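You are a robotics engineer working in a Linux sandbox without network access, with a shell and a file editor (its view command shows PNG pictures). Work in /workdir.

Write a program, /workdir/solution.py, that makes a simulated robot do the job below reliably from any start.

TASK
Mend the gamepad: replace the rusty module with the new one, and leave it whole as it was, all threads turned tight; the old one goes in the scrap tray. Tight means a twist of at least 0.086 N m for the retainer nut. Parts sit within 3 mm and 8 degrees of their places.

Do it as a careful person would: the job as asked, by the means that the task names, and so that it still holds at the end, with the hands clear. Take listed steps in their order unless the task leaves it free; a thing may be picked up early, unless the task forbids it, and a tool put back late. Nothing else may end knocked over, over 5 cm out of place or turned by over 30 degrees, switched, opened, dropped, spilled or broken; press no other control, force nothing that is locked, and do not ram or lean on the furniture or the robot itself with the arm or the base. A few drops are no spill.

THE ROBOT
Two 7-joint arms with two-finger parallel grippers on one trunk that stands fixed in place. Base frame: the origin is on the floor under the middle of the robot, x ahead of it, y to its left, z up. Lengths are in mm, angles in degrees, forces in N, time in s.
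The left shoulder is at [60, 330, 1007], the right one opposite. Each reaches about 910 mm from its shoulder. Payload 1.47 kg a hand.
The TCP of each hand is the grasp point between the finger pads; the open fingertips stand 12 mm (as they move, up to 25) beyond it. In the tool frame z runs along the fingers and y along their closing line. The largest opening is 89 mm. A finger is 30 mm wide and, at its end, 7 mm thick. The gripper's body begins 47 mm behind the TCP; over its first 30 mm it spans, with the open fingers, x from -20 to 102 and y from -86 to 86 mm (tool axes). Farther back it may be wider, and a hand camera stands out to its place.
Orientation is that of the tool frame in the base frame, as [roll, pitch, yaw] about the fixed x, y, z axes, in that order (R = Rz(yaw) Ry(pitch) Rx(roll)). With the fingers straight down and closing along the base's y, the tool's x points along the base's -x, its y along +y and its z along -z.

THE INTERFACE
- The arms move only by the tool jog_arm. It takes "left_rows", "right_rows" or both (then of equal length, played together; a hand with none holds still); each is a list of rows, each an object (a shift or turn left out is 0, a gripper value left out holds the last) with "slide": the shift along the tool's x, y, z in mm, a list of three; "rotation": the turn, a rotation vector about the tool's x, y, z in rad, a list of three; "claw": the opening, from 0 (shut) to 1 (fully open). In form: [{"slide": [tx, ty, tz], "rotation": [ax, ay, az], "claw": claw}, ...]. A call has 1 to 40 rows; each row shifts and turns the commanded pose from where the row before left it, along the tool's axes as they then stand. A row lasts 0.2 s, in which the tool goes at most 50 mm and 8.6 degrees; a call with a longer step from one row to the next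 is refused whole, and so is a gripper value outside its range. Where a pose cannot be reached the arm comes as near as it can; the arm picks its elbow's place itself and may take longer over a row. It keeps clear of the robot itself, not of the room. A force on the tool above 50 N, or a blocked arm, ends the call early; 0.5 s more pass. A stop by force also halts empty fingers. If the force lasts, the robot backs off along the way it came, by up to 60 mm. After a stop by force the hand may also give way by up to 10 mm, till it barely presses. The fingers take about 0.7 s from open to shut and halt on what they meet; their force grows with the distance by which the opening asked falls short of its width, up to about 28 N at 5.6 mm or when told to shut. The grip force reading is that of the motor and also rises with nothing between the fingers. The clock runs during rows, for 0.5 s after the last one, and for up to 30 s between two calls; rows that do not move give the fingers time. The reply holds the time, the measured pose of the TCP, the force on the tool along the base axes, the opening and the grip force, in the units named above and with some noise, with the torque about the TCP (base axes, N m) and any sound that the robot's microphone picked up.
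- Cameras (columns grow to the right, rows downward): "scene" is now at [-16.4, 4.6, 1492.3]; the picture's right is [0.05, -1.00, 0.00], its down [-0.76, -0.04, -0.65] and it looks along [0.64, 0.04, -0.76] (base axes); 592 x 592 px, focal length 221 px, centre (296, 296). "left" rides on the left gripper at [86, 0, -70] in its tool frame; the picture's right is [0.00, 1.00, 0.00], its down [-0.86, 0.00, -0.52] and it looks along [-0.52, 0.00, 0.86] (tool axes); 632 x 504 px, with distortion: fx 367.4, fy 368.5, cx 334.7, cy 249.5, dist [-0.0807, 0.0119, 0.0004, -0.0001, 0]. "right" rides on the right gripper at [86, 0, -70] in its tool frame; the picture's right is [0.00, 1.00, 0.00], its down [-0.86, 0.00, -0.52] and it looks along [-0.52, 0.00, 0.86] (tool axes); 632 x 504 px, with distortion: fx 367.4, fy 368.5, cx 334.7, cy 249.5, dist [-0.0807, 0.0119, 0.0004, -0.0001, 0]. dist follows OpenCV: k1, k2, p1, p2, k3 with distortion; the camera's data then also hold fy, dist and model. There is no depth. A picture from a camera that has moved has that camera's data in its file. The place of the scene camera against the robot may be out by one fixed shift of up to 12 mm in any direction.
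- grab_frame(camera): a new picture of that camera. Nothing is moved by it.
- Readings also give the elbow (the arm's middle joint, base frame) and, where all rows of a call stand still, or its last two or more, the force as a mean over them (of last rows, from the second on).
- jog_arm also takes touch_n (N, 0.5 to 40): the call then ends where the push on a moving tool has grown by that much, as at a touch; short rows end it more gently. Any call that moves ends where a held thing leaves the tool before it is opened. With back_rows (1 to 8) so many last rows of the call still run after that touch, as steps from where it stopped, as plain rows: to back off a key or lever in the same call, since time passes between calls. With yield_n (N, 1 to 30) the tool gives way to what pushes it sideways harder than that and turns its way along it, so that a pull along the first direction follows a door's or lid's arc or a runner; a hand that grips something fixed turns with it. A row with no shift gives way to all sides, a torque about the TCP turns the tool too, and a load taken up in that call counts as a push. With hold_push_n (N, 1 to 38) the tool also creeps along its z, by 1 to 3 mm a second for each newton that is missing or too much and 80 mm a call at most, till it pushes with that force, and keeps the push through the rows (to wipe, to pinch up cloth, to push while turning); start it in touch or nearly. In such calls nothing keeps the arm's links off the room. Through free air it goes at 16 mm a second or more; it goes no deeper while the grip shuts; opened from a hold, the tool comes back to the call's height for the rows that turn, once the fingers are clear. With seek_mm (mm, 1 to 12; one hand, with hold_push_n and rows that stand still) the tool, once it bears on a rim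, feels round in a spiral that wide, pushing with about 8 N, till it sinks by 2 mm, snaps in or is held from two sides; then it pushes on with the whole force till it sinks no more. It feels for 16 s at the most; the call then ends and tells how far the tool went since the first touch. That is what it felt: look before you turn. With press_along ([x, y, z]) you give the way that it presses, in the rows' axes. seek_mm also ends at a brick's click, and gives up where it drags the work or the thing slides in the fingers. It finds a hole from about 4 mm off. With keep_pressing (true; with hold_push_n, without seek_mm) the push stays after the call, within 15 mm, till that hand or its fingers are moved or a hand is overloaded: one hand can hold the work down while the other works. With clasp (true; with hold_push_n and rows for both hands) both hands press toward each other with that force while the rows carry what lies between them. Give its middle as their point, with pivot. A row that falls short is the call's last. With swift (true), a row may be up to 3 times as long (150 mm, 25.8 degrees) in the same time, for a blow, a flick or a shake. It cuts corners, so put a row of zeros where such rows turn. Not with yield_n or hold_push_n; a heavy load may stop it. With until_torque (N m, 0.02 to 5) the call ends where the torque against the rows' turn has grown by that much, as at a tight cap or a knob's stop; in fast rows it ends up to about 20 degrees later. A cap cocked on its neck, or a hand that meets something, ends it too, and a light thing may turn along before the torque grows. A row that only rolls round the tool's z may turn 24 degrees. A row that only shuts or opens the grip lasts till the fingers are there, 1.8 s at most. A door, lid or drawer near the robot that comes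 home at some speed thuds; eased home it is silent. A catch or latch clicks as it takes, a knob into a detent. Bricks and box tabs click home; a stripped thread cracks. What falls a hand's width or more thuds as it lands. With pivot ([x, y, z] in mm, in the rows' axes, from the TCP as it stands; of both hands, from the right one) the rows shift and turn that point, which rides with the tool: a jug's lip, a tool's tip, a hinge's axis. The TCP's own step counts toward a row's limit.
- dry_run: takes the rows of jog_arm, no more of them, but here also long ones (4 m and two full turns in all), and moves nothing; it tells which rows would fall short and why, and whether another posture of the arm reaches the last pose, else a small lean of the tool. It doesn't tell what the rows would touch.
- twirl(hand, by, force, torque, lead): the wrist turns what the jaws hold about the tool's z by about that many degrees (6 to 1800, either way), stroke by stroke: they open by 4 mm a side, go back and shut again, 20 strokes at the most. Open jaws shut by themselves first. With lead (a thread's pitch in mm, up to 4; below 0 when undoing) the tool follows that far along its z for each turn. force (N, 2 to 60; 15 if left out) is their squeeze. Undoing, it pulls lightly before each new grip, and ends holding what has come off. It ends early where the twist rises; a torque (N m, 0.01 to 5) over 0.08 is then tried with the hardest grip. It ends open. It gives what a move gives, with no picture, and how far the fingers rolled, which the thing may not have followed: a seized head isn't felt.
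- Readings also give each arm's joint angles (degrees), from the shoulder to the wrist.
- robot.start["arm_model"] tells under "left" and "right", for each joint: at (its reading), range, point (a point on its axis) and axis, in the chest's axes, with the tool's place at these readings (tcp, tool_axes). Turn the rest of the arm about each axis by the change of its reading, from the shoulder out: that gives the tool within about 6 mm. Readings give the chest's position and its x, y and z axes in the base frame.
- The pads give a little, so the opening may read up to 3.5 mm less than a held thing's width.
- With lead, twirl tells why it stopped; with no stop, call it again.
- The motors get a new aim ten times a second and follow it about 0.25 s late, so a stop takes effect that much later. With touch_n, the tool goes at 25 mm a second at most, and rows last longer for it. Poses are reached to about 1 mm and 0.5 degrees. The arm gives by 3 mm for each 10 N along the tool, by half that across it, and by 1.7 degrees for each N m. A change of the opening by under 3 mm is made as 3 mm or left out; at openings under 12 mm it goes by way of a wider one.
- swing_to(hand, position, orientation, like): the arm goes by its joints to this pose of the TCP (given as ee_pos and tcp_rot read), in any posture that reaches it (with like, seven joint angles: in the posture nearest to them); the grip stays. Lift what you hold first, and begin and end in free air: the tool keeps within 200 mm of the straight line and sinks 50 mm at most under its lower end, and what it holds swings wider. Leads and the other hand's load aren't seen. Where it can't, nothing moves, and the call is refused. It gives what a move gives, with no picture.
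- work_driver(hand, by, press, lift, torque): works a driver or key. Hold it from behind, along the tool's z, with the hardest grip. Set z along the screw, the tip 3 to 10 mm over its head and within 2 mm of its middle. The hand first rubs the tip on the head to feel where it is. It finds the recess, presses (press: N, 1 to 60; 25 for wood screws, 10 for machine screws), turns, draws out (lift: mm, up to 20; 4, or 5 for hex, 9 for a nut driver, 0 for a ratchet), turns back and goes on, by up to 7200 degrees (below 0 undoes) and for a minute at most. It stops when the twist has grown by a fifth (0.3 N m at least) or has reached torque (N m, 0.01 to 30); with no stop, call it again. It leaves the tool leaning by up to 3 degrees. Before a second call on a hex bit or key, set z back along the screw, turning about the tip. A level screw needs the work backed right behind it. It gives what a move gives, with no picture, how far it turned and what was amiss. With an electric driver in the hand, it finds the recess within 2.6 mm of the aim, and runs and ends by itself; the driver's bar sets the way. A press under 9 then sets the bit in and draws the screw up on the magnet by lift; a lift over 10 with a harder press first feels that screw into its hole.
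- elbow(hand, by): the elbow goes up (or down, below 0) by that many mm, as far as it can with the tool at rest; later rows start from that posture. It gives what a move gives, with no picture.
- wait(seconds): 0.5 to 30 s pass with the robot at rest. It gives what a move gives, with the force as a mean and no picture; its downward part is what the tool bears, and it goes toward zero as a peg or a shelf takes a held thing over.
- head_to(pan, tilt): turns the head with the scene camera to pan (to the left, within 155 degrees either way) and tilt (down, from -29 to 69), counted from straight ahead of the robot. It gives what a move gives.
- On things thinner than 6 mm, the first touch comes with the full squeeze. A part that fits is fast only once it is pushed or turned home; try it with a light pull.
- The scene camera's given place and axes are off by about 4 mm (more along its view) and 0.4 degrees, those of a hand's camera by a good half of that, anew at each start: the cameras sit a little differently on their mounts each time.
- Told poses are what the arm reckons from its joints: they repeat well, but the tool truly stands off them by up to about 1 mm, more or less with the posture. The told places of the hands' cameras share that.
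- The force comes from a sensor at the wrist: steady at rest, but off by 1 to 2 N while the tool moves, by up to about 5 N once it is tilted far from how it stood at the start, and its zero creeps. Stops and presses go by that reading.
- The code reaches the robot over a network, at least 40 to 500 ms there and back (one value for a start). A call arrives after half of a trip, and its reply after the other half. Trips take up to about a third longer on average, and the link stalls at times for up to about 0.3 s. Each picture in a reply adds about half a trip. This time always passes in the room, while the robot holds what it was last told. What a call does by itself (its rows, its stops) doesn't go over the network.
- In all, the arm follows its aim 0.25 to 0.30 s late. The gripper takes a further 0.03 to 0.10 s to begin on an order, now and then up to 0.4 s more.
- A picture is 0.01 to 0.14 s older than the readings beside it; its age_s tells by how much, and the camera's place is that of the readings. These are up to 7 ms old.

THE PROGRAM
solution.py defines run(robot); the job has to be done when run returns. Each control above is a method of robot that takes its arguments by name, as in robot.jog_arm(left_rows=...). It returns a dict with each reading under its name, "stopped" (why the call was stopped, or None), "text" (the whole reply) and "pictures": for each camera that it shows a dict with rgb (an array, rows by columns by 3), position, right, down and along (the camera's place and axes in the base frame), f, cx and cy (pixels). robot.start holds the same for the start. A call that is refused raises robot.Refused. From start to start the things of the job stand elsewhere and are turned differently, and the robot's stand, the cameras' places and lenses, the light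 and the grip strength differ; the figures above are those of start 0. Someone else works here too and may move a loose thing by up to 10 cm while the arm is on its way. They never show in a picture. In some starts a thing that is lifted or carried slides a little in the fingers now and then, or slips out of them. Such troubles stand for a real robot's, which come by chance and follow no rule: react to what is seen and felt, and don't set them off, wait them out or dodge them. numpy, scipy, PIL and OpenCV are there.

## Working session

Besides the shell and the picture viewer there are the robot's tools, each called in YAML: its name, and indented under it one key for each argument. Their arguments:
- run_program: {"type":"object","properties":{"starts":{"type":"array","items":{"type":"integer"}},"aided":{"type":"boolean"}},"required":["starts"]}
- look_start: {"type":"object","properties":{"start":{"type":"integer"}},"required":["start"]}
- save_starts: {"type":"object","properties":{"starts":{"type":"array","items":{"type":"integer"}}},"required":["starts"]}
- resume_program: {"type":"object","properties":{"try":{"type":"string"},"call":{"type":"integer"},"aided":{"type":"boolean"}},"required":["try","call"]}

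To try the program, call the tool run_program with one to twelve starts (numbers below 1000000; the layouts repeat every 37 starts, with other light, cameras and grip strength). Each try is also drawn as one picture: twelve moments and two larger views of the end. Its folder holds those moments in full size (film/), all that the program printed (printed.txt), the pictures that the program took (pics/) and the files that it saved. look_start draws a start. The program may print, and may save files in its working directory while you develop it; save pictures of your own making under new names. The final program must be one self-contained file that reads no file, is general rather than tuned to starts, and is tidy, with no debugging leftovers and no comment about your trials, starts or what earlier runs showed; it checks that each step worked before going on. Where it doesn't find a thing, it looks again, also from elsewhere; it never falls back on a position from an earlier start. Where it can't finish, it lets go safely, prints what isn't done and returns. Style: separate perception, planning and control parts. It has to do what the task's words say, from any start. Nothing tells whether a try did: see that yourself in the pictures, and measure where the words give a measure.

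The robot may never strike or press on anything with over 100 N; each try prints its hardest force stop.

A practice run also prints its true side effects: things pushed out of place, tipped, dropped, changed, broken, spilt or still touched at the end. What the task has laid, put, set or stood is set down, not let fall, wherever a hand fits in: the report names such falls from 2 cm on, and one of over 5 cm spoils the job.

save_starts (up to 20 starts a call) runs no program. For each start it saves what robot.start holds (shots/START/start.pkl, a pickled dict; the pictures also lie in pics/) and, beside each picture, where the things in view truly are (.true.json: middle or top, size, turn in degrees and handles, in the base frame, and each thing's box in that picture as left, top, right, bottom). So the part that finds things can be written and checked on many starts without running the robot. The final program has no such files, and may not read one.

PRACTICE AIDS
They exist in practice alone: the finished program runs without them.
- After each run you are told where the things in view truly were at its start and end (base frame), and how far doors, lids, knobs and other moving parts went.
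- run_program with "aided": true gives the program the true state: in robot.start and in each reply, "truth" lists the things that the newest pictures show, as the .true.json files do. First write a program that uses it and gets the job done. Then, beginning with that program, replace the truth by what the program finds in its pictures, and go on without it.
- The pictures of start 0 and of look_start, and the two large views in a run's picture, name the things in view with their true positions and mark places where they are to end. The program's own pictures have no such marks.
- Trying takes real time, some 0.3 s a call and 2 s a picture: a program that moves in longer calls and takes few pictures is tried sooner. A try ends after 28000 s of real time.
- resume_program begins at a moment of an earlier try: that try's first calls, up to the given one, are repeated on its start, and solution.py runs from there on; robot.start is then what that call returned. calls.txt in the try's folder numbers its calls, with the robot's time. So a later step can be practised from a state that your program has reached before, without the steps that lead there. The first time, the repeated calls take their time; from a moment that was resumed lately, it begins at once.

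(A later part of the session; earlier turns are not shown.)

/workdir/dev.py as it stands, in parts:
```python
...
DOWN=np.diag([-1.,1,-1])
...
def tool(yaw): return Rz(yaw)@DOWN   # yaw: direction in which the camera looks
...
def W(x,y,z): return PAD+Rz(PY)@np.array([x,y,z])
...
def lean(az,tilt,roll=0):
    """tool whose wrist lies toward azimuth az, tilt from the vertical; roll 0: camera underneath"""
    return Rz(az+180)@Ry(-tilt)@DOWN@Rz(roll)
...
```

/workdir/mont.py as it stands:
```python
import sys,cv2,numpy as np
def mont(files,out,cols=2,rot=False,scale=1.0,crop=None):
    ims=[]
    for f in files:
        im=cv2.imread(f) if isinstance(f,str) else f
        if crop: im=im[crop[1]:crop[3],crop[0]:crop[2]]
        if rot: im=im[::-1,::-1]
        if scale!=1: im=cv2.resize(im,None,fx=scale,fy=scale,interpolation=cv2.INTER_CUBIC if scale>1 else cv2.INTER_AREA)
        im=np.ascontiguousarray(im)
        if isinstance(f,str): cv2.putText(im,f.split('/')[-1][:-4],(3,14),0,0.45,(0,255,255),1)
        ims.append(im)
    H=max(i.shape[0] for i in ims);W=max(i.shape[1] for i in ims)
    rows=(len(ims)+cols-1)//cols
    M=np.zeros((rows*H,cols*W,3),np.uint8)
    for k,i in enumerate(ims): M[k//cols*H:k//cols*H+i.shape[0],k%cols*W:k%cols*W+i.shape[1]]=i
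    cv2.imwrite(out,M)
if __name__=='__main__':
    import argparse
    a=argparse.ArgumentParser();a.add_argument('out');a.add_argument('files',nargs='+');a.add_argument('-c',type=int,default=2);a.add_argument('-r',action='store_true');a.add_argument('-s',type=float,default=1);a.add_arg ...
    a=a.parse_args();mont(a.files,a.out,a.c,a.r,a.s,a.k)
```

View /workdir/v/a.png

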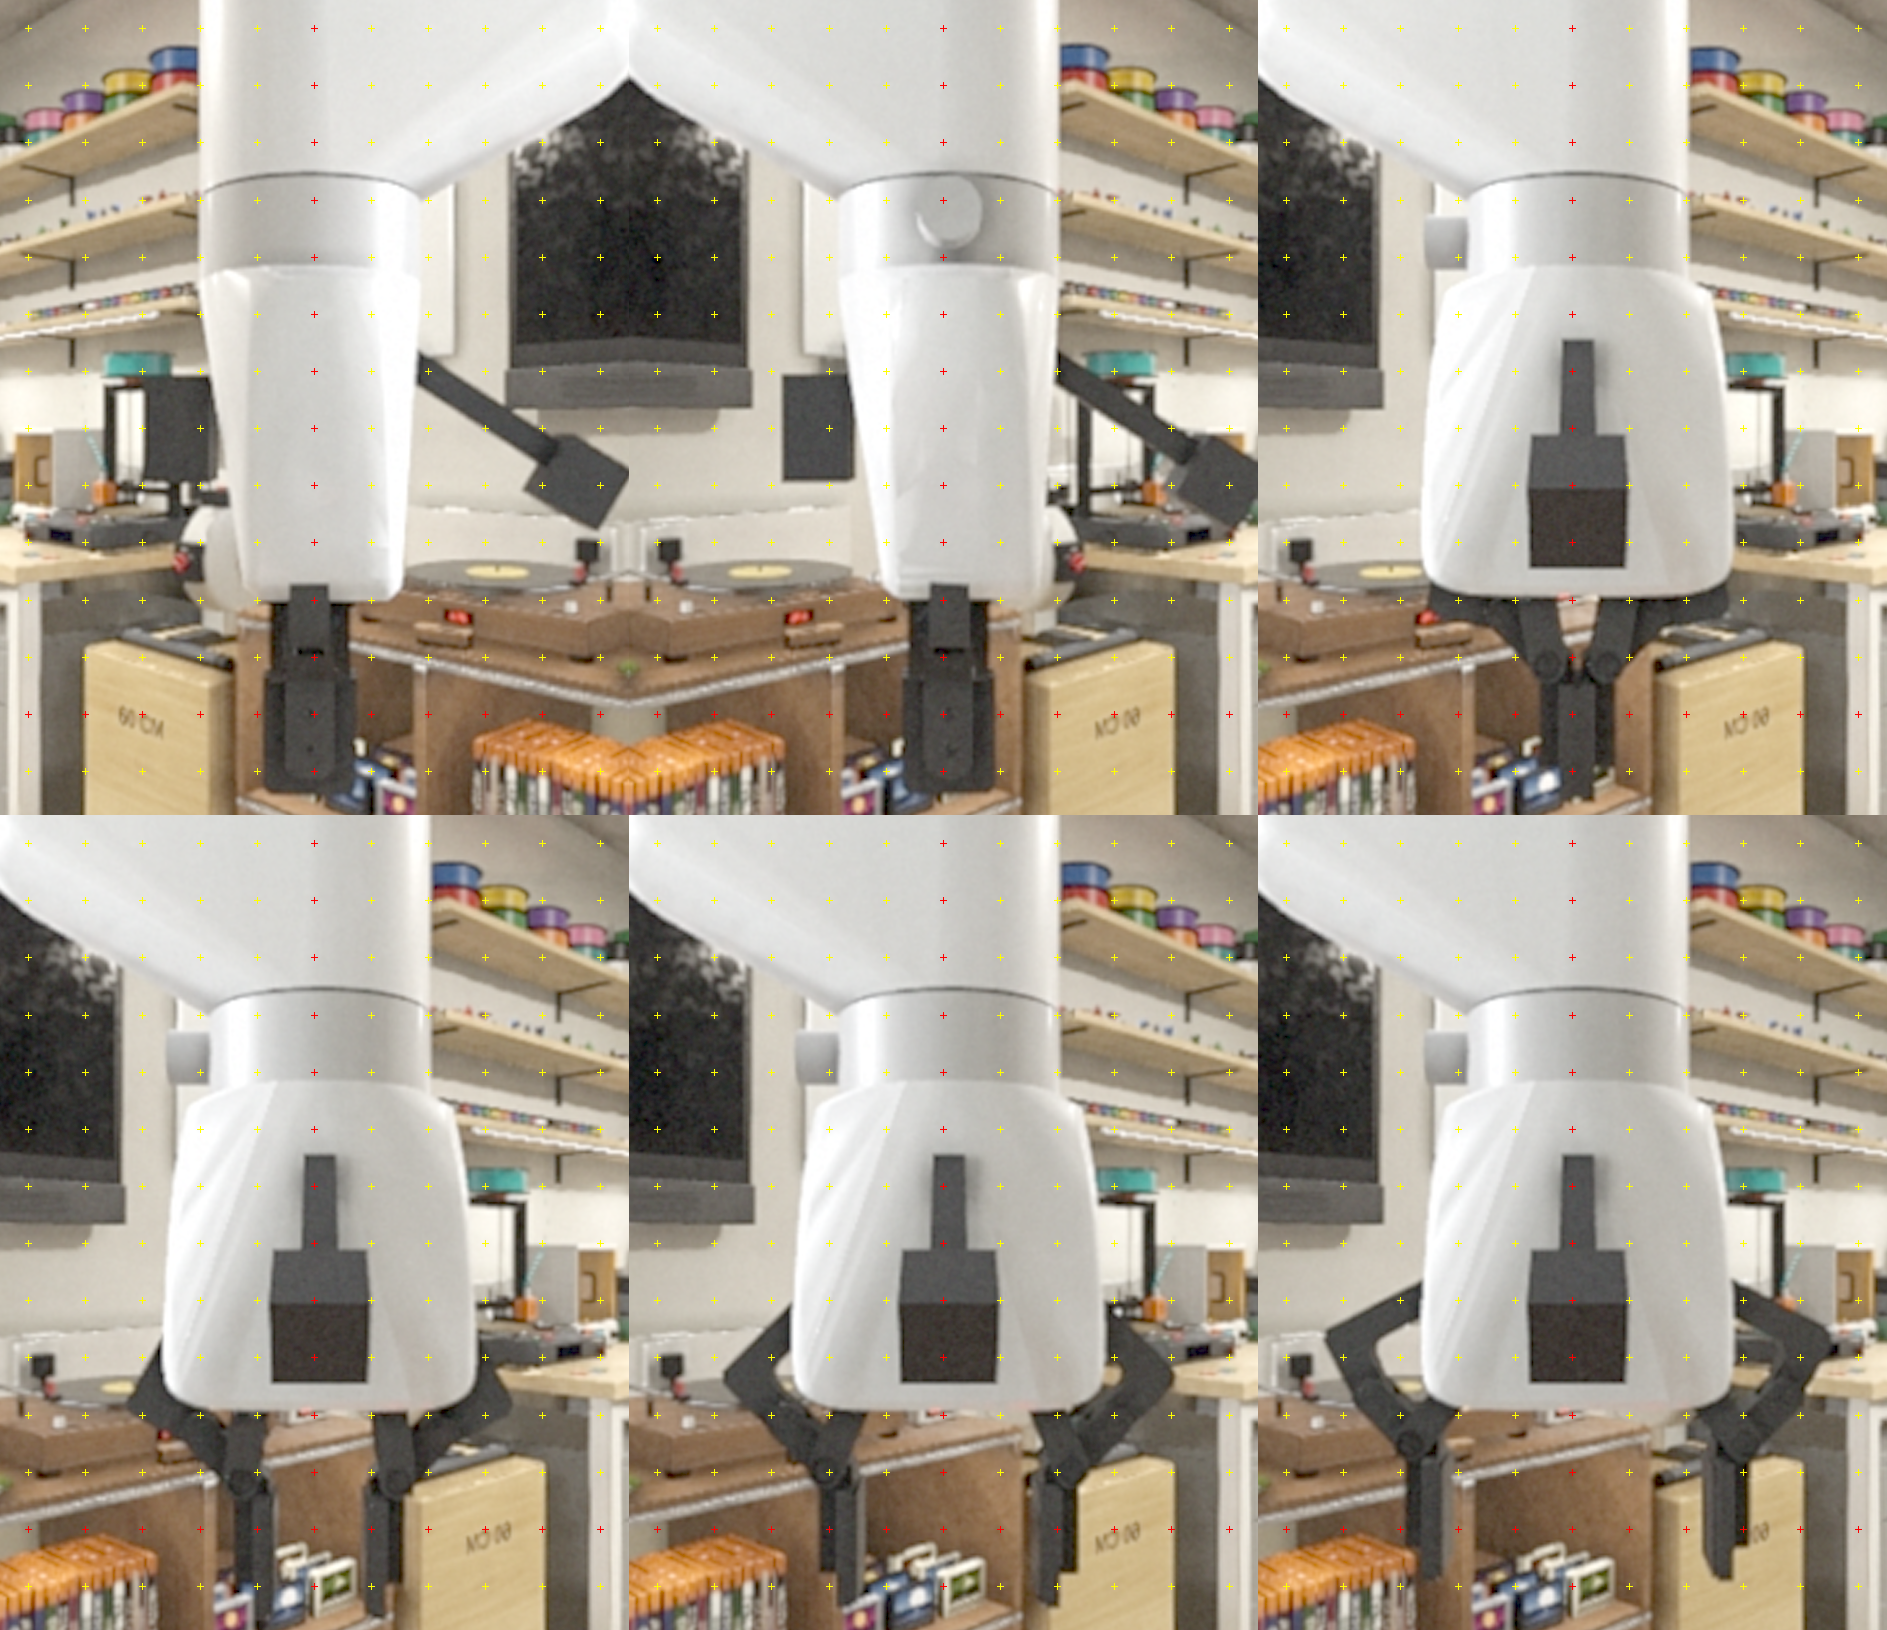

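```bash
cd /workdir && cat > w/hands.py <<'EOF'
import sys; sys.path.insert(0,'/workdir')
import numpy as np
from dev import Rz,Ry,Rx,DOWN,lean,tool
from scipy.optimize import differential_evolution
from scipy.spatial import ConvexHull
def tip(w): return np.interp(w,[0,10,20,30,40,55,70,88.8],[24.9,25.4,25.7,25.4,24.6,22.6,19.2,12.7])
def boxes(w):
    t=tip(w); B=[]
    def box(x0,x1,y0,y1,z0,z1): B.append((np.array([x0+x1,y0+y1,z0+z1])/2,np.abs([x1-x0,y1-y0,z1-z0])/2,np.eye(3)))
    for s in(1,-1):
        box(-15.5,15.5,s*w/2,s*(w/2+6.5),t-42,t); box(-10,10,s*w/2,s*(w/2+13),t-42,t-7)
        a=np.array([0,s*(w/2+9),t-43]); b=np.array([0,s*(w/2+48),t-69]); d=b-a; L=np.linalg.norm(d); d/=L
        B.append(((a+b)/2,np.array([13,L/2+3,7]),np.c_[[1,0,0],d,np.cross([1,0,0],d)]))
        box(-13,13,0,s*(w/2+14),-45,t-40)
    box(-25,30,-50,50,-80,-43); box(-33,35,-50,50,-120,-80); box(-38,38,-50,50,-190,-120); box(-58,-33,-20,20,-120,-82)
    box(74,110,-13,13,-97,-65); box(36,80,-5,5,-124,-88); box(-40,40,-40,40,-280,-190)
    return B
def samples(B,d=7):
    P=[]
    for c,h,R in B:
        ax=[np.linspace(-k,k,max(2,int(2*k/(d if c[2]>-60 else 2*d))+1)) for k in h]
        G=np.stack(np.meshgrid(*ax),-1).reshape(-1,3); G=G[(np.abs(np.abs(G)-h)<1e-6).sum(1)>=2]
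        P.append(G@R.T+c)
    return np.vstack(P)
class Hand:
    def __init__(s,w):
        s.B=boxes(w); s.P=samples(s.B); s.C=np.array([b[0] for b in s.B]); s.H=np.array([b[1] for b in s.B]); s.R=np.array([b[2] for b in s.B]); s.t=tip(w)
    def sd(s,Q):
        q=np.abs(np.einsum('bnj,bjk->bnk',Q[None]-s.C[:,None],s.R))-s.H[:,None]
        return (np.linalg.norm(np.maximum(q,0),axis=2)+np.minimum(q.max(2),0)).min()
def gap(A,pa,Ra,B,pb,Rb): return min(A.sd((B.P@Rb.T+pb-pa)@Ra),B.sd((A.P@Ra.T+pa-pb)@Rb))
def cyl(x,y,r,z0,z1):
    a=np.linspace(0,2*np.pi,12,endpoint=False); return np.array([[x+r*np.cos(k),y+r*np.sin(k),z] for k in a for z in(z0,z1)])
OUT=np.array([(0,46),(60,46),(70,41),(75,30),(83,-28),(81,-38),(72,-45),(62,-45),(55,-39),(40,-15),(33,-11),(0,-11)],float); OUT=np.vstack([OUT,OUT[::-1]*[-1,1]])
import cv2
def inside(p): return cv2.pointPolygonTest(OUT.astype(np.float32),(float(p[0]),float(p[1])),True)
EQ=ConvexHull(OUT).equations.copy(); EQ[:,2]+=4
def pmax(h,p,H=36,W=3.3):
    # largest pull before the pad tips
    d=lambda q:-(EQ[:,:2]@np.array(q)+EQ[:,2])
    return min(H+W,((H*d(h)+W*d((0,8)))/np.maximum(d(p),1e-3)).min())
OBS=dict(capL=cyl(-30,9,11,786,803),capR=cyl(30,9,11,786,803),cross=cyl(-55,28,12,786,796),stL=cyl(-30,9,2.5,786,794),stR=cyl(30,9,2.5,786,794),post=cyl(-55,28,3,786,792),
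  btn=np.vstack([cyl(55,28,13,786,789),cyl(12,32,4,786,787),cyl(-12,32,4,786,787)]))
H0=Hand(0)
def holder(x,y,az,tilt,roll,z=786):
    R=lean(az,tilt,roll); C=np.array([[a*15.5,b*6.5,H0.t] for a in(1,-1) for b in(1,-1)])@R.T
    low=C[C[:,2]<C[:,2].min()+.3]; p=np.array([x,y,z])-low.mean(0); return p,R,low+p
def ev(v,az,task,roll,detail=False):
    x,y,tilt,yaw=v[:4]; part,zt,W,obs,yaws=task
    p,R,low=holder(x,y,az,tilt,roll)
    if yaws is not None: yaw=yaws[int(yaw)%len(yaws)]
    Rw=tool(yaw); pw=np.array([*part,zt])
    g=gap(H0,p,R,W,pw,Rw); O=np.vstack([OBS[k] for k in obs]); go=H0.sd((O-p)@R); gw=W.sd((np.vstack([OBS[k] for k in obs if np.abs(OBS[k].mean(0)[:2]-part).max()>5 and k!='btn'])-pw)@Rw)
    gt=(H0.P@R.T+p)[:,2].min()-760 if roll==0 else 99
    ins=inside((x,y)); P=max(pmax((low[0]*k+low[-1]*(1-k))[:2],part) for k in(.15,.5,.85))
    if detail: return np.round([x,y,tilt,yaw,g,go,gw,ins,P],1).tolist()
    return -min(g,go+3,gw+5,ins+2,gt,(P-26)*2+6)
if __name__=='__main__':
    W30=Hand(30)
    T={'capL(all on)':((-30,9),814,W30,['capL','capR','cross','btn'],None),
       'capL(R off)':((-30,9),814,W30,['capL','stR','cross','btn'],None),
       'capR(all on)':((30,9),814,W30,['capL','capR','cross','btn'],None),
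       'capR(L off)':((30,9),814,W30,['stL','capR','cross','btn'],None),
       'cross':((-55,28),813,W30,['stL','stR','cross','btn'],[0,45,90,135,180,225,270,315])}
    for name in list(T)[int(sys.argv[1])::2]:
        for az in (210,240,270,300):
            for roll in (90,-90):
                r=differential_evolution(ev,[(-75,75),(-40,45),(40,62),(0,360)],args=(az,T[name],roll),popsize=8,maxiter=22,seed=1,polish=False,tol=0)
                print(name,az,roll,round(-r.fun,1),ev(r.x,az,T[name],roll,True),flush=True)
EOF
export OMP_NUM_THREADS=1; (timeout 560 python3 w/hands.py 0 > w/h0.txt &  timeout 560 python3 w/hands.py 1 > w/h1.txt; wait); echo "x,y,tilt,yaw,g,go,gw,ins,P"; cat w/h0.txt w/h1.txt
```

```text
x,y,tilt,yaw,g,go,gw,ins,P
capL(all on) 210 90 3.1 [-45.2, -12.3, 49.7, 228.3, 3.1, 6.1, -1.9, 5.9, 26.0]
capL(all on) 210 -90 3.1 [-44.8, -16.3, 53.5, 227.8, 7.6, 9.4, -1.9, 3.4, 26.1]
capL(all on) 240 90 3.9 [-57.4, 5.7, 59.7, 193.8, 5.2, 2.3, -1.1, 20.8, 27.8]
capL(all on) 240 -90 3.1 [-51.1, -6.6, 57.2, 228.3, 4.9, 8.5, -1.9, 13.9, 25.6]
capL(all on) 270 90 8.4 [4.8, -4.5, 61.6, 318.8, 8.6, 5.4, 8.8, 6.5, 29.5]
capL(all on) 270 -90 8.7 [3.6, -4.3, 60.9, 321.1, 9.1, 5.8, 9.6, 6.7, 29.6]
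capL(all on) 300 90 9.4 [-0.7, -3.6, 59.8, 322.9, 10.6, 6.4, 9.9, 7.4, 28.6]
capL(all on) 300 -90 9.8 [-1.5, -3.2, 59.5, 325.5, 9.9, 6.9, 9.0, 7.8, 28.9]
capR(all on) 210 90 6.9 [5.0, -5.9, 60.7, 211.0, 7.0, 3.9, 26.6, 5.1, 28.5]
capR(all on) 210 -90 6.5 [3.3, -6.5, 49.8, 208.8, 6.6, 3.6, 27.2, 4.5, 28.1]
capR(all on) 240 90 10.1 [1.9, -2.9, 61.5, 215.3, 10.1, 7.1, 25.4, 8.1, 29.0]
capR(all on) 240 -90 10.1 [2.0, -2.9, 60.7, 215.8, 10.1, 7.1, 25.3, 8.1, 29.0]
capR(all on) 270 90 8.9 [-2.6, -3.7, 61.7, 218.1, 9.0, 5.9, 24.7, 7.3, 30.1]
capR(all on) 270 -90 8.1 [-3.9, -4.4, 61.4, 221.9, 8.1, 5.8, 23.8, 6.6, 29.6]
capR(all on) 300 90 7.8 [58.6, 4.3, 61.2, 340.1, 8.5, 6.3, 30.1, 19.7, 26.9]
capR(all on) 300 -90 9.0 [56.8, -0.9, 61.7, 327.1, 9.0, 7.9, 26.1, 22.0, 27.5]
cross 210 90 4.9 [-62.0, -5.1, 59.4, 225.0, 5.1, 6.8, 0.9, 17.6, 25.4]
cross 210 -90 4.3 [-63.5, -4.2, 57.0, 225.0, 5.8, 6.4, 0.9, 16.1, 25.1]
cross 240 90 6.6 [-50.5, -0.1, 54.6, 270.0, 7.7, 3.6, 2.6, 18.2, 26.5]
cross 240 -90 8.0 [-7.9, 1.3, 60.4, 315.0, 8.8, 5.0, 16.5, 12.3, 27.1]
cross 270 90 9.1 [-5.9, 11.0, 55.4, 315.0, 11.5, 6.1, 16.5, 22.0, 27.6]
cross 270 -90 9.0 [-5.7, 9.7, 57.8, 315.0, 16.1, 6.3, 16.5, 20.7, 27.5]
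cross 300 90 8.7 [-6.4, 15.0, 60.4, 315.0, 18.1, 5.7, 16.5, 26.0, 27.3]
cross 300 -90 8.4 [-7.1, 16.2, 53.2, 315.0, 15.4, 5.4, 16.5, 27.2, 27.5]
capL(R off) 210 90 3.1 [-45.2, -12.3, 49.7, 228.3, 3.1, 6.1, -1.9, 5.9, 26.0]
capL(R off) 210 -90 3.1 [-44.8, -16.3, 53.5, 227.8, 7.6, 9.4, -1.9, 3.4, 26.1]
capL(R off) 240 90 3.9 [-57.4, 5.7, 59.7, 193.8, 5.2, 2.3, -1.1, 20.8, 27.8]
capL(R off) 240 -90 3.1 [-51.1, -6.6, 57.2, 228.3, 4.9, 8.5, -1.9, 13.9, 25.6]
capL(R off) 270 90 9.2 [9.0, -3.8, 62.0, 322.7, 9.5, 7.1, 10.0, 7.2, 28.9]
capL(R off) 270 -90 9.4 [9.0, -3.6, 61.8, 331.0, 9.4, 6.9, 6.9, 7.4, 29.0]
capL(R off) 300 90 11.8 [3.7, 0.1, 56.5, 330.8, 11.8, 9.2, 7.0, 11.1, 28.9]
capL(R off) 300 -90 11.5 [3.9, -0.1, 56.2, 329.8, 11.7, 9.2, 7.4, 10.9, 28.8]
capR(L off) 210 90 10.4 [-0.2, -2.6, 61.5, 208.1, 10.5, 7.4, 35.6, 8.4, 28.4]
capR(L off) 210 -90 10.4 [-0.5, -2.6, 59.3, 208.6, 10.6, 7.5, 35.4, 8.4, 28.3]
capR(L off) 240 90 12.5 [-3.0, 0.8, 58.5, 205.5, 12.5, 9.5, 36.4, 11.8, 29.4]
capR(L off) 240 -90 12.2 [-3.3, 0.9, 59.6, 206.1, 12.7, 9.2, 36.2, 11.9, 29.5]
capR(L off) 270 90 9.9 [-8.1, -3.1, 61.3, 212.7, 10.0, 7.1, 34.2, 7.9, 29.3]
capR(L off) 270 -90 9.1 [-10.3, -3.9, 61.5, 218.3, 9.4, 6.3, 32.8, 7.1, 28.5]
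capR(L off) 300 90 7.8 [58.6, 4.3, 61.2, 340.1, 8.5, 6.3, 38.5, 19.7, 26.9]
capR(L off) 300 -90 9.0 [56.8, -0.9, 61.7, 327.1, 9.0, 7.9, 34.2, 22.0, 27.5]
```

```bash
cd /workdir && cat > w/hands2.py <<'EOF'
from hands import *
def blk(x,y,hx,hy,z0,z1): return np.array([[x+a*hx,y+b*hy,z] for a in np.linspace(-1,1,5) for b in np.linspace(-1,1,5) if max(abs(a),abs(b))==1 for z in(z0,z1)])
OPEN=np.vstack([blk(-30,9,12,12,754,760),blk(30,9,12,12,754,760),blk(-30,9,10,10,764,768),blk(30,9,10,10,764,768)]+[cyl(x,y,3,z,z+4) for x,y,zt in((-30,9,794),(30,9,794),(-55,28,792),(0,9,781)) for z in np.arange(zt-4,756,-8)])
W30=Hand(30)
def evm(v,az,side,roll,detail=False):
    x,y,tilt,k=v; yaw=90*(int(k)%4); p,R,low=holder(x,y,az,tilt,roll,754); part=(30*side,9)
    pw=np.array([*part,786]); Rw=tool(yaw)
    g=gap(H0,p,R,W30,pw,Rw); go=H0.sd((OPEN-p)@R); Q=H0.P@R.T+p; gt=Q[H0.P[:,2]<-20,2].min()-756
    gw=W30.sd((OPEN[np.abs(OPEN[:,:2]-part).max(1)>13]-pw)@Rw)
    ins=inside((x,y))-2; P=max(pmax((low[0]*k+low[-1]*(1-k))[:2],part,W=2.6) for k in(.3,.5,.7))
    if detail: return np.round([x,y,tilt,yaw,g,go,gw,gt,ins,P],1).tolist()
    return -min(g,go+2,gw+6,ins+2,gt,(P-14)+6)
H5=Hand(5)
def evs(az,tilt,xw,pitch,w=66):
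    R=lean(az,tilt,0); p=np.array([-30,9,788])+Rz(az)@[-2,0,0]-R@[15.5,0,H5.t]
    Ww=Hand(w); Rw=lean(0,pitch,0); pw=np.array([xw,17.5,776])-Rw@[0,0,Ww.t-8]
    return round(gap(H5,p,R,Ww,pw,Rw),1)
if sys.argv[1]=='0':
    for az in(180,195,210,225):
        for tilt in(48,55):
            print(az,tilt,[(xw,pitch,evs(az,tilt,xw,pitch)) for xw in(0,8,15) for pitch in(0,15)])
side=(-1,1)[int(sys.argv[1])]
for az in(180,200,220,240,270):
    for roll in(90,-90):
        r=differential_evolution(evm,[(-75,45),(-40,20),(25,52),(0,4)],args=(az,side,roll),popsize=10,maxiter=25,seed=1,polish=False,tol=0)
        print(side,az,roll,round(-r.fun,1),evm(r.x,az,side,roll,True),flush=True)
EOF
cd w; export OMP_NUM_THREADS=1; (timeout 560 python3 hands2.py 0 > h0.txt &  timeout 560 python3 hands2.py 1 > h1.txt; wait); echo "x,y,tilt,yaw,g,go,gw,gt,ins,P"; cat h0.txt h1.txt
```

```text
x,y,tilt,yaw,g,go,gw,gt,ins,P
180 48 [(0, 0, np.float64(-3.0)), (0, 15, np.float64(3.1)), (8, 0, np.float64(2.3)), (8, 15, np.float64(11.0)), (15, 0, np.float64(9.3)), (15, 15, np.float64(18.0))]
180 55 [(0, 0, np.float64(-2.8)), (0, 15, np.float64(6.5)), (8, 0, np.float64(5.2)), (8, 15, np.float64(14.3)), (15, 0, np.float64(12.2)), (15, 15, np.float64(21.2))]
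195 48 [(0, 0, np.float64(-3.0)), (0, 15, np.float64(1.6)), (8, 0, np.float64(0.7)), (8, 15, np.float64(9.5)), (15, 0, np.float64(7.7)), (15, 15, np.float64(16.4))]
195 55 [(0, 0, np.float64(-4.4)), (0, 15, np.float64(5.0)), (8, 0, np.float64(3.6)), (8, 15, np.float64(12.7)), (15, 0, np.float64(10.6)), (15, 15, np.float64(19.5))]
210 48 [(0, 0, np.float64(-3.0)), (0, 15, np.float64(1.7)), (8, 0, np.float64(0.8)), (8, 15, np.float64(9.6)), (15, 0, np.float64(7.8)), (15, 15, np.float64(16.5))]
210 55 [(0, 0, np.float64(-4.6)), (0, 15, np.float64(4.8)), (8, 0, np.float64(3.4)), (8, 15, np.float64(12.5)), (15, 0, np.float64(10.4)), (15, 15, np.float64(19.3))]
225 48 [(0, 0, np.float64(-7.1)), (0, 15, np.float64(3.4)), (8, 0, np.float64(-1.3)), (8, 15, np.float64(11.3)), (15, 0, np.float64(3.7)), (15, 15, np.float64(18.3))]
225 55 [(0, 0, np.float64(-2.6)), (0, 15, np.float64(6.0)), (8, 0, np.float64(4.3)), (8, 15, np.float64(13.7)), (15, 0, np.float64(10.8)), (15, 15, np.float64(20.6))]
-1 180 90 8.1 [-62.7, -13.9, 46.3, 180.0, 8.2, 12.2, 6.5, 8.1, 16.2, 16.1]
-1 180 -90 8.2 [-62.7, -14.0, 46.2, 180.0, 8.2, 12.1, 6.5, 8.4, 16.2, 16.2]
-1 200 90 8.2 [-63.8, -12.4, 46.0, 180.0, 8.3, 15.0, 6.5, 8.7, 14.9, 16.2]
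-1 200 -90 8.3 [-63.6, -12.7, 46.2, 180.0, 8.3, 15.0, 6.5, 8.3, 15.1, 16.3]
-1 220 90 6.6 [-68.8, -10.7, 47.3, 180.0, 6.6, 17.0, 6.5, 6.7, 9.7, 14.6]
-1 220 -90 6.7 [-65.4, -17.4, 47.3, 180.0, 6.9, 18.8, 6.5, 6.7, 14.0, 14.8]
-1 240 90 5.0 [-57.4, -27.6, 47.1, 270.0, 10.3, 20.4, -1.0, 7.0, 6.1, 13.3]
-1 240 -90 5.0 [-59.3, -26.8, 46.3, 270.0, 8.5, 20.5, -1.0, 8.2, 8.1, 13.0]
-1 270 90 5.0 [-67.5, -21.7, 45.4, 270.0, 5.6, 14.2, -1.0, 9.4, 12.5, 15.0]
-1 270 -90 5.0 [-62.6, -25.5, 46.5, 270.0, 10.0, 14.9, -1.0, 8.0, 11.6, 13.7]
1 180 90 3.9 [-48.1, -20.5, 43.0, 270.0, 12.6, 2.0, -1.0, 12.8, 1.9, 11.9]
1 180 -90 3.9 [-48.1, -20.4, 48.5, 180.0, 38.1, 1.9, 18.0, 5.1, 2.0, 11.9]
1 200 90 4.9 [-46.8, -16.6, 48.6, 180.0, 37.8, 2.9, 18.0, 5.0, 2.9, 12.9]
1 200 -90 4.9 [-46.9, -16.3, 48.6, 90.0, 21.8, 2.9, -1.0, 4.9, 3.2, 12.9]
1 220 90 5.8 [-46.4, -14.3, 47.5, 180.0, 34.1, 3.8, 18.0, 6.5, 3.8, 13.8]
1 220 -90 5.8 [-46.4, -14.3, 47.3, 180.0, 33.9, 3.8, 18.0, 6.8, 3.8, 13.8]
1 240 90 6.3 [-46.6, -13.4, 47.4, 0.0, 9.8, 4.3, 18.0, 6.6, 4.5, 14.3]
1 240 -90 6.3 [-46.6, -13.5, 47.5, 0.0, 12.0, 4.4, 18.0, 6.5, 4.3, 14.3]
1 270 90 6.4 [-47.2, -14.4, 47.5, 0.0, 15.6, 4.4, 18.0, 6.5, 4.4, 14.4]
1 270 -90 6.3 [-47.4, -14.6, 47.6, 180.0, 8.2, 4.5, 18.0, 6.4, 4.5, 14.3]
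```

```bash
cd /workdir/w && cat > hands3.py <<'EOF'
from hands import *
H5=Hand(5); HO=Hand(20)
def evs(az,tilt,xw,pitch,w=66,H=H5,up=0):
    R=lean(az,tilt,0); p=np.array([-30,9,788])+Rz(az)@[-2,0,0]-R@[15.5,0,H.t]
    Ww=Hand(w); Rw=lean(0,pitch,0); pw=np.array([xw,17.5,776+up])-Rw@[0,0,Ww.t-8]
    return round(float(gap(H,p,R,Ww,pw,Rw)),1)
for az in(240,250,260,270):
    for tilt in(48,55):
        print(az,tilt,[(xw,pitch,evs(az,tilt,xw,pitch),evs(az,tilt,xw,pitch,60,HO,4)) for xw in(0,8) for pitch in(15,25,35)])
EOF
python3 hands3.py; cd ..; cat runs/012_start0/printed.txt | cut -c1-220 | head -60
```

```text
240 48 [(0, 15, -1.6, -6.9), (0, 25, 6.4, 1.0), (0, 35, 16.5, 9.2), (8, 15, 3.1, -1.2), (8, 25, 12.6, 7.0), (8, 35, 22.8, 13.6)]
240 55 [(0, 15, 0.9, -2.8), (0, 25, 9.9, 4.7), (0, 35, 18.6, 8.4), (8, 15, 7.4, 2.4), (8, 25, 16.6, 11.6), (8, 35, 23.3, 13.1)]
250 48 [(0, 15, -7.0, -7.2), (0, 25, -1.6, -6.3), (0, 35, 8.1, 1.8), (8, 15, -3.9, -6.1), (8, 25, 3.9, -0.4), (8, 35, 14.3, 8.1)]
250 55 [(0, 15, -5.5, -6.2), (0, 25, 1.7, -3.8), (0, 35, 10.7, 4.7), (8, 15, -0.1, -4.5), (8, 25, 7.8, 2.1), (8, 35, 16.7, 10.8)]
260 48 [(0, 15, -13.2, -11.9), (0, 25, -8.0, -11.6), (0, 35, 0.3, -6.2), (8, 15, -9.1, -10.6), (8, 25, -4.7, -7.8), (8, 35, 5.2, -0.9)]
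260 55 [(0, 15, -8.8, -7.3), (0, 25, -5.6, -6.6), (0, 35, 1.9, -5.5), (8, 15, -7.0, -5.5), (8, 25, -1.1, -5.2), (8, 35, 7.2, 0.4)]
270 48 [(0, 15, -17.1, -17.5), (0, 25, -12.5, -17.5), (0, 35, -6.8, -11.5), (8, 15, -17.5, -16.1), (8, 25, -9.8, -14.4), (8, 35, -3.7, -8.6)]
270 55 [(0, 15, -15.9, -15.9), (0, 25, -10.2, -10.5), (0, 35, -6.9, -10.1), (8, 15, -11.9, -10.9), (8, 25, -6.8, -10.2), (8, 35, -2.7, -6.7)]
at left t 99.3 p [623.8, -22.5, 816.4] r [-179.9, 48.0, 150.0] F [-1.0, -0.4, 0.0] M [0.02, -0.08, 0.11] w 21.8 gf 0.1 stop  []
grip left t 100.7 p [624.2, -22.3, 816.5] r [-179.9, 48.1, 150.0] F [-0.1, -0.1, 0.1] M [0.04, -0.06, 0.1] w 4.8 gf 25.5 stop  []
press left t 102.5 p [623.4, -22.0, 816.0] r [179.8, 50.0, 149.9] F [1.5, -1.2, 22.9] M [-0.04, -0.15, 0.09] w 4.8 gf 25.5 stop  []
grip right t 107.7 p [650.4, -44.6, 789.5] r [179.9, 0.4, -60.0] F [-3.8, -1.9, 1.8] M [0.01, 0.18, 0.03] w 58.1 gf 28.1 stop  []
  pull [650.4, -44.6, 789.5] [-2.1, -1.6, -3.7] [623.2, -21.8, 813.4] [2.4, -1.6, 24.4] None False
  pull [650.4, -44.5, 789.5] [-1.5, -1.7, -11.9] [623.2, -21.8, 813.4] [2.3, -1.2, 24.6] None False
  pull [650.3, -44.3, 789.8] [-0.7, -0.3, -18.1] [623.1, -21.6, 813.6] [1.7, -0.7, 25.4] None False
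  pull [650.2, -44.5, 791.8] [-2.0, 1.1, -19.0] [622.9, -21.5, 813.4] [1.3, -0.8, 24.9] None True
    gamepad body [635.0, -55.0, 766.0] local [0.3, -1.5, 766.0] [166.0, 94.0, 52.0] -60.0 0 [740.0, 792.0]
    retainer bar [643.0, -50.0, 770.0] local [-0.1, 7.9, 770.0] [82.0, 18.0, 4.0] -60.0 0 [768.0, 772.0]
    module [783.0, -92.0, 750.0] local [106.3, 108.1, 750.0] [20.0, 20.0, 40.0] -171.0 90 [740.0, 760.0]
    module [658.0, -76.0, 774.0] local [30.0, 7.9, 774.0] [20.0, 20.0, 40.0] -59.0 0 [754.0, 794.0]
    top shell [635.0, -55.0, 772.0] local [0.3, -1.5, 772.0] [166.0, 94.0, 32.0] -60.0 1 [755.0, 790.0]
    thumb cap [687.0, -209.0, 748.0] local [159.6, -33.5, 748.0] [22.0, 22.0, 17.0] -61.0 0 [740.0, 757.0]
    rusty module [628.0, -25.0, 774.0] local [-29.2, 7.4, 774.0] [20.0, 20.0, 40.0] -60.0 0 [754.0, 794.0]
grip left t 114.2 p [623.1, -20.9, 812.3] r [179.8, 50.2, 149.8] F [1.6, -1.2, 23.4] M [-0.06, -0.25, 0.07] w 18.1 gf 0.9 stop  []
    gamepad body [634.0, -49.0, 766.0] local [-5.4, 0.6, 766.0] [166.0, 94.0, 52.0] -59.0 0 [740.0, 792.0]
    retainer bar [642.0, -44.0, 770.0] local [-5.8, 10.0, 770.0] [82.0, 18.0, 4.0] -59.0 0 [768.0, 772.0]
    module [783.0, -92.0, 750.0] local [106.3, 108.1, 750.0] [20.0, 20.0, 40.0] -171.0 90 [740.0, 760.0]
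    module [657.0, -69.0, 774.0] local [23.4, 10.5, 774.0] [20.0, 20.0, 40.0] -59.0 0 [754.0, 794.0]
    top shell [638.0, -55.0, 842.0] local [1.8, 1.1, 842.0] [166.0, 94.0, 32.0] -60.0 2 [823.0, 861.0]
    direction cross [708.0, -149.0, 745.0] local [118.2, 14.7, 745.0] [23.0, 23.0, 10.0] -60.0 0 [740.0, 750.0]
    thumb cap [664.0, -173.0, 748.0] local [117.0, -35.4, 748.0] [22.0, 22.0, 17.0] -57.0 0 [740.0, 757.0]
    thumb cap [687.0, -209.0, 748.0] local [159.6, -33.5, 748.0] [22.0, 22.0, 17.0] -61.0 0 [740.0, 757.0]
    rusty module [626.0, -18.0, 774.0] local [-36.3, 9.2, 774.0] [20.0, 20.0, 40.0] -59.0 0 [754.0, 794.0]
down right t 127.9 p [773.5, -233.1, 832.6] r [-179.8, 0.0, -47.3] F [-0.1, 0.1, -0.2] M [-0.01, -0.03, 0.0] w 58.1 gf 27.6 stop  []
grip right t 129.1 p [773.5, -233.2, 832.7] r [-179.8, 0.0, -47.3] F [0.0, 0.4, 0.2] M [-0.06, -0.01, 0.0] w 75.8 gf 0.0 stop  []
    gamepad body [634.0, -49.0, 766.0] local [-5.4, 0.6, 766.0] [166.0, 94.0, 52.0] -59.0 0 [740.0, 792.0]
    retainer bar [642.0, -44.0, 770.0] local [-5.8, 10.0, 770.0] [82.0, 18.0, 4.0] -59.0 0 [768.0, 772.0]
    module [783.0, -92.0, 750.0] local [106.3, 108.1, 750.0] [20.0, 20.0, 40.0] -171.0 90 [740.0, 760.0]
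    module [657.0, -69.0, 774.0] local [23.4, 10.5, 774.0] [20.0, 20.0, 40.0] -59.0 0 [754.0, 794.0]
    retainer nut [642.0, -44.0, 777.0] local [-5.8, 10.0, 777.0] [17.0, 17.0, 10.0] -59.0 0 [772.0, 782.0]
    top shell [751.0, -256.0, 764.0] local [232.3, -1.6, 764.0] [166.0, 94.0, 32.0] -49.0 6 [739.0, 790.0]
    direction cross [708.0, -149.0, 745.0] local [118.2, 14.7, 745.0] [23.0, 23.0, 10.0] -60.0 0 [740.0, 750.0]
    thumb cap [664.0, -173.0, 748.0] local [117.0, -35.4, 748.0] [22.0, 22.0, 17.0] -57.0 0 [740.0, 757.0]
    thumb cap [677.0, -210.0, 749.0] local [155.5, -42.7, 749.0] [22.0, 22.0, 17.0] -90.0 0 [740.0, 757.0]
    rusty module [626.0, -18.0, 774.0] local [-36.3, 9.2, 774.0] [20.0, 20.0, 40.0] -59.0 0 [754.0, 794.0]
```

```bash
cd /workdir/w && cat > hands3.py <<'EOF'
from hands import *
def evs(az,tilt,xw,pitch,w=66,up=0,roll=180):
    R=lean(az,tilt,roll); p=np.array([-30,9,794])-R@[15.5*np.cos(np.radians(roll)),0,H0.t-9]
    Ww=Hand(w); Rw=lean(0,pitch,0); pw=np.array([xw,17.5,774+up])-Rw@[0,0,Ww.t-8]
    return round(float(gap(H0,p,R,Ww,pw,Rw)),1)
for az in(210,225,240,250,260):
    for tilt,roll in((63,0),(70,180),(78,180)):
        print(az,tilt,roll,[(xw,pitch,evs(az,tilt,xw,pitch,roll=roll),evs(az,tilt,xw,pitch,58,7,roll)) for xw in(0,6) for pitch in(15,25,32)])
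EOF
python3 hands3.py
cat > ik.py <<'EOF'
import sys,pickle; sys.path.insert(0,'/workdir')
from dev import *; from kin import Kin
st=pickle.load(open('/workdir/shots/0/start.pkl','rb'))
K={h:Kin(st['arm_model'][h]) for h in('left','right')}
def ik(k,p,R,q,pref=None):
    q=q.copy()
    for i in range(120):
        t,Rc,J,P=k.fk(q); e=np.r_[(p-t)/200,Rot.from_matrix(R@Rc.T).as_rotvec()]; J=J.copy(); J[:3]/=200
        if np.linalg.norm(e)>.3: e*=.3/np.linalg.norm(e)
        Ji=J.T@np.linalg.inv(J@J.T+1e-3*np.eye(6)); dq=Ji@e
        if pref is not None and i<100: dq+=(np.eye(7)-Ji@J)@(pref-q)*.1
        q=np.clip(q+dq,k.lim[:,0],k.lim[:,1])
    t,Rc,J,P=k.fk(q); return q,np.linalg.norm(p-t)+200*np.linalg.norm(Rot.from_matrix(R@Rc.T).as_rotvec()),P
if __name__=='__main__':
    np.set_printoptions(suppress=True,linewidth=200)
    pref=np.radians([-10,10,-20,100,0,20,0])
    for p in([600,-120,810],[520,-150,810],[650,-180,810]):
      for az,tilt,roll in((185,60,90),(185,60,-90),(150,76,180),(150,63,0),(205,60,90),(185,45,90)):
        best=None
        for s in range(6):
            q0=pref+np.r_[0,0,0,0,[-1.2,0,1.2][s%3],0,[-1.5,1.5][s//3]]
            q,e,P=ik(K['left'],np.array(p,float),lean(az,tilt,roll),q0,np.r_[pref[:4],q0[4],pref[5],q0[6]])
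            if e<1 and (best is None or abs(q[4])<abs(best[0][4])): best=(q,P)
        print(p,az,tilt,roll,best and (np.degrees(best[0]).round(),best[1][3].round(),best[1][5].round()))
EOF
python3 ik.py; grep -h '^\[' ../runs/01[0-6]_start0/printed.txt | head
```

```text
210 63 0 [(0, 15, 5.6, 3.8), (0, 25, 12.3, 9.6), (0, 32, 16.5, 13.8), (6, 15, 11.4, 9.6), (6, 25, 17.7, 15.5), (6, 32, 21.7, 19.1)]
210 70 180 [(0, 15, 8.8, 7.0), (0, 25, 14.9, 12.8), (0, 32, 19.1, 15.6), (6, 15, 14.6, 12.8), (6, 25, 20.7, 18.6), (6, 32, 24.9, 19.5)]
210 78 180 [(0, 15, 11.7, 10.4), (0, 25, 17.6, 15.4), (0, 32, 21.3, 15.9), (6, 15, 14.8, 16.3), (6, 25, 23.5, 19.6), (6, 32, 25.3, 19.9)]
225 63 0 [(0, 15, 7.7, 5.9), (0, 25, 13.9, 11.7), (0, 32, 18.0, 15.9), (6, 15, 13.5, 11.7), (6, 25, 19.6, 17.6), (6, 32, 23.7, 19.8)]
225 70 180 [(0, 15, 10.4, 8.6), (0, 25, 16.1, 14.4), (0, 32, 20.3, 16.5), (6, 15, 15.8, 14.4), (6, 25, 22.0, 19.6), (6, 32, 25.4, 19.9)]
225 78 180 [(0, 15, 12.2, 11.5), (0, 25, 18.6, 16.1), (0, 32, 22.0, 16.5), (6, 15, 15.5, 17.5), (6, 25, 24.4, 19.7), (6, 32, 25.5, 20.1)]
240 63 0 [(0, 15, 3.3, 3.0), (0, 25, 11.9, 11.1), (0, 32, 18.4, 17.0), (6, 15, 7.9, 7.0), (6, 25, 17.0, 16.2), (6, 32, 23.5, 21.0)]
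240 70 180 [(0, 15, 5.9, 6.4), (0, 25, 15.1, 15.0), (0, 32, 20.7, 16.6), (6, 15, 11.2, 12.2), (6, 25, 20.4, 20.2), (6, 32, 26.1, 20.7)]
240 78 180 [(0, 15, 8.9, 8.4), (0, 25, 17.5, 15.6), (0, 32, 21.4, 16.1), (6, 15, 14.7, 14.3), (6, 25, 23.3, 20.0), (6, 32, 25.7, 20.4)]
250 63 0 [(0, 15, -4.3, -4.7), (0, 25, 3.5, 2.3), (0, 32, 9.2, 7.8), (6, 15, 0.4, 0.4), (6, 25, 8.3, 6.6), (6, 32, 14.2, 12.4)]
250 70 180 [(0, 15, -3.3, -3.6), (0, 25, 3.9, 3.4), (0, 32, 9.8, 9.4), (6, 15, 1.3, 0.6), (6, 25, 9.6, 9.1), (6, 32, 15.4, 15.0)]
250 78 180 [(0, 15, -2.2, -2.0), (0, 25, 5.0, 5.1), (0, 32, 11.0, 10.9), (6, 15, 2.2, 2.1), (6, 25, 10.8, 10.7), (6, 32, 16.6, 16.7)]
260 63 0 [(0, 15, -8.3, -8.0), (0, 25, -5.9, -6.6), (0, 32, -0.6, -1.8), (6, 15, -6.6, -5.5), (6, 25, -1.1, -1.5), (6, 32, 4.5, 2.0)]
260 70 180 [(0, 15, -7.9, -7.5), (0, 25, -5.7, -5.7), (0, 32, -1.2, -1.4), (6, 15, -6.5, -6.9), (6, 25, -0.6, -1.4), (6, 32, 3.7, 3.3)]
260 78 180 [(0, 15, -6.8, -7.5), (0, 25, -5.1, -4.5), (0, 32, -1.1, 0.5), (6, 15, -6.6, -6.5), (6, 25, -0.9, 0.7), (6, 32, 3.9, 4.6)]
[600, -120, 810] 185 60 90 (array([ 99.,  78., -65.,  99.,  17.,  10., 159.]), array([  62.,   35., 1048.]), array([367., -69., 909.]))
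[600, -120, 810] 185 60 -90 (array([ 86.,  59., -50.,  95., -51.,  17.,  27.]), array([ 120.,   66., 1130.]), array([398., -69., 963.]))
[600, -120, 810] 150 76 180 (array([ 23.,  68.,  32., 100.,  13., -66., -33.]), array([ 315.,  193., 1077.]), array([358., -29., 808.]))
[600, -120, 810] 150 63 0 (array([  3.,  87.,  75.,  98.,  24., -66.,  96.]), array([ 350.,  265., 1006.]), array([369., -74., 915.]))
[600, -120, 810] 205 60 90 (array([ 95.,  83., -69.,  80.,  12.,  41., 175.]), array([  84.,   34., 1026.]), array([ 371., -143.,  928.]))
[600, -120, 810] 185 45 90 (array([ 86.,  59., -50.,  95.,   1.,  17., 156.]), array([ 121.,   66., 1131.]), array([398., -68., 963.]))
[520, -150, 810] 185 60 90 (array([111.,  76., -67., 104.,  12.,  15., 167.]), array([   0.,   43., 1056.]), array([292., -96., 919.]))
[520, -150, 810] 185 60 -90 (array([ 75.,  44., -22.,  98., -77.,  40.,  40.]), array([ 139.,  103., 1183.]), array([ 327., -109.,  976.]))
[520, -150, 810] 150 76 180 (array([ -69., -100.,  105.,  119.,    3.,  -41.,   95.]), array([  7.,  44., 942.]), array([352.,  35., 876.]))
[520, -150, 810] 150 63 0 (array([-75., -82., 106., 117., -21., -39., -85.]), array([  35.,   34., 1031.]), array([370.,  24., 928.]))
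[520, -150, 810] 205 60 90 (array([107.,  85., -73.,  84.,  19.,  47., 175.]), array([  23.,   35., 1017.]), array([ 291., -173.,  928.]))
[520, -150, 810] 185 45 90 (array([ 98.,  57., -54., 102.,  -1.,  20., 164.]), array([  63.,   65., 1142.]), array([325., -94., 970.]))
[650, -180, 810] 185 60 90 (array([ 83.,  78., -60.,  73.,  -2.,  21., 171.]), array([ 140.,   45., 1039.]), array([ 425., -124.,  923.]))
[650, -180, 810] 185 60 -90 (array([ 82.,  77., -58.,  73.,  -6.,  21.,  -7.]), array([ 143.,   46., 1044.]), array([ 426., -124.,  926.]))
[650, -180, 810] 150 76 180 (array([ 31.,  76.,  30.,  76.,  19., -53., -38.]), array([ 299.,  154., 1036.]), array([407., -93., 812.]))
[650, -180, 810] 150 63 0 (array([ 20.,  83.,  65.,  71.,  34., -51.,  96.]), array([ 321.,  187., 1019.]), array([ 418., -134.,  914.]))
[650, -180, 810] 205 60 90 (array([  57.,   86.,  -13.,   21.,  -50.,   71., -171.]), array([230.,  88., 974.]), array([ 430., -199.,  944.]))
[650, -180, 810] 185 45 90 (array([ 69.,  66., -38.,  67., -10.,  30., 162.]), array([ 190.,   75., 1088.]), array([ 453., -125.,  968.]))
[60.1, 28.9, -31.0, 110.5, -131.3, 4.7, -116.3]
[70.9, 41.9, -46.6, 103.4, -87.4, -2.9, -146.7]
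[-2.5, 31.9, 37.7, 119.5, -130.7, 27.5, -144.1]
[23.8, 45.5, 3.2, 78.4, -2.6, 56.2, 6.9]
[23.4, 45.6, 3.6, 78.1, -2.7, 56.7, 6.6]
[-1.7, 34.4, 36.2, 116.0, -134.0, 27.8, -142.8]
```

```bash
cd /workdir && python3 mont.py v/a.png $(for s in 1 2 4 6 9 13 16 20 23 26 27 31 34 35 36 15; do echo shots/$s/pics/000_right.png; done) -c 4 -r -s 0.75
```

```text
(no output)
```

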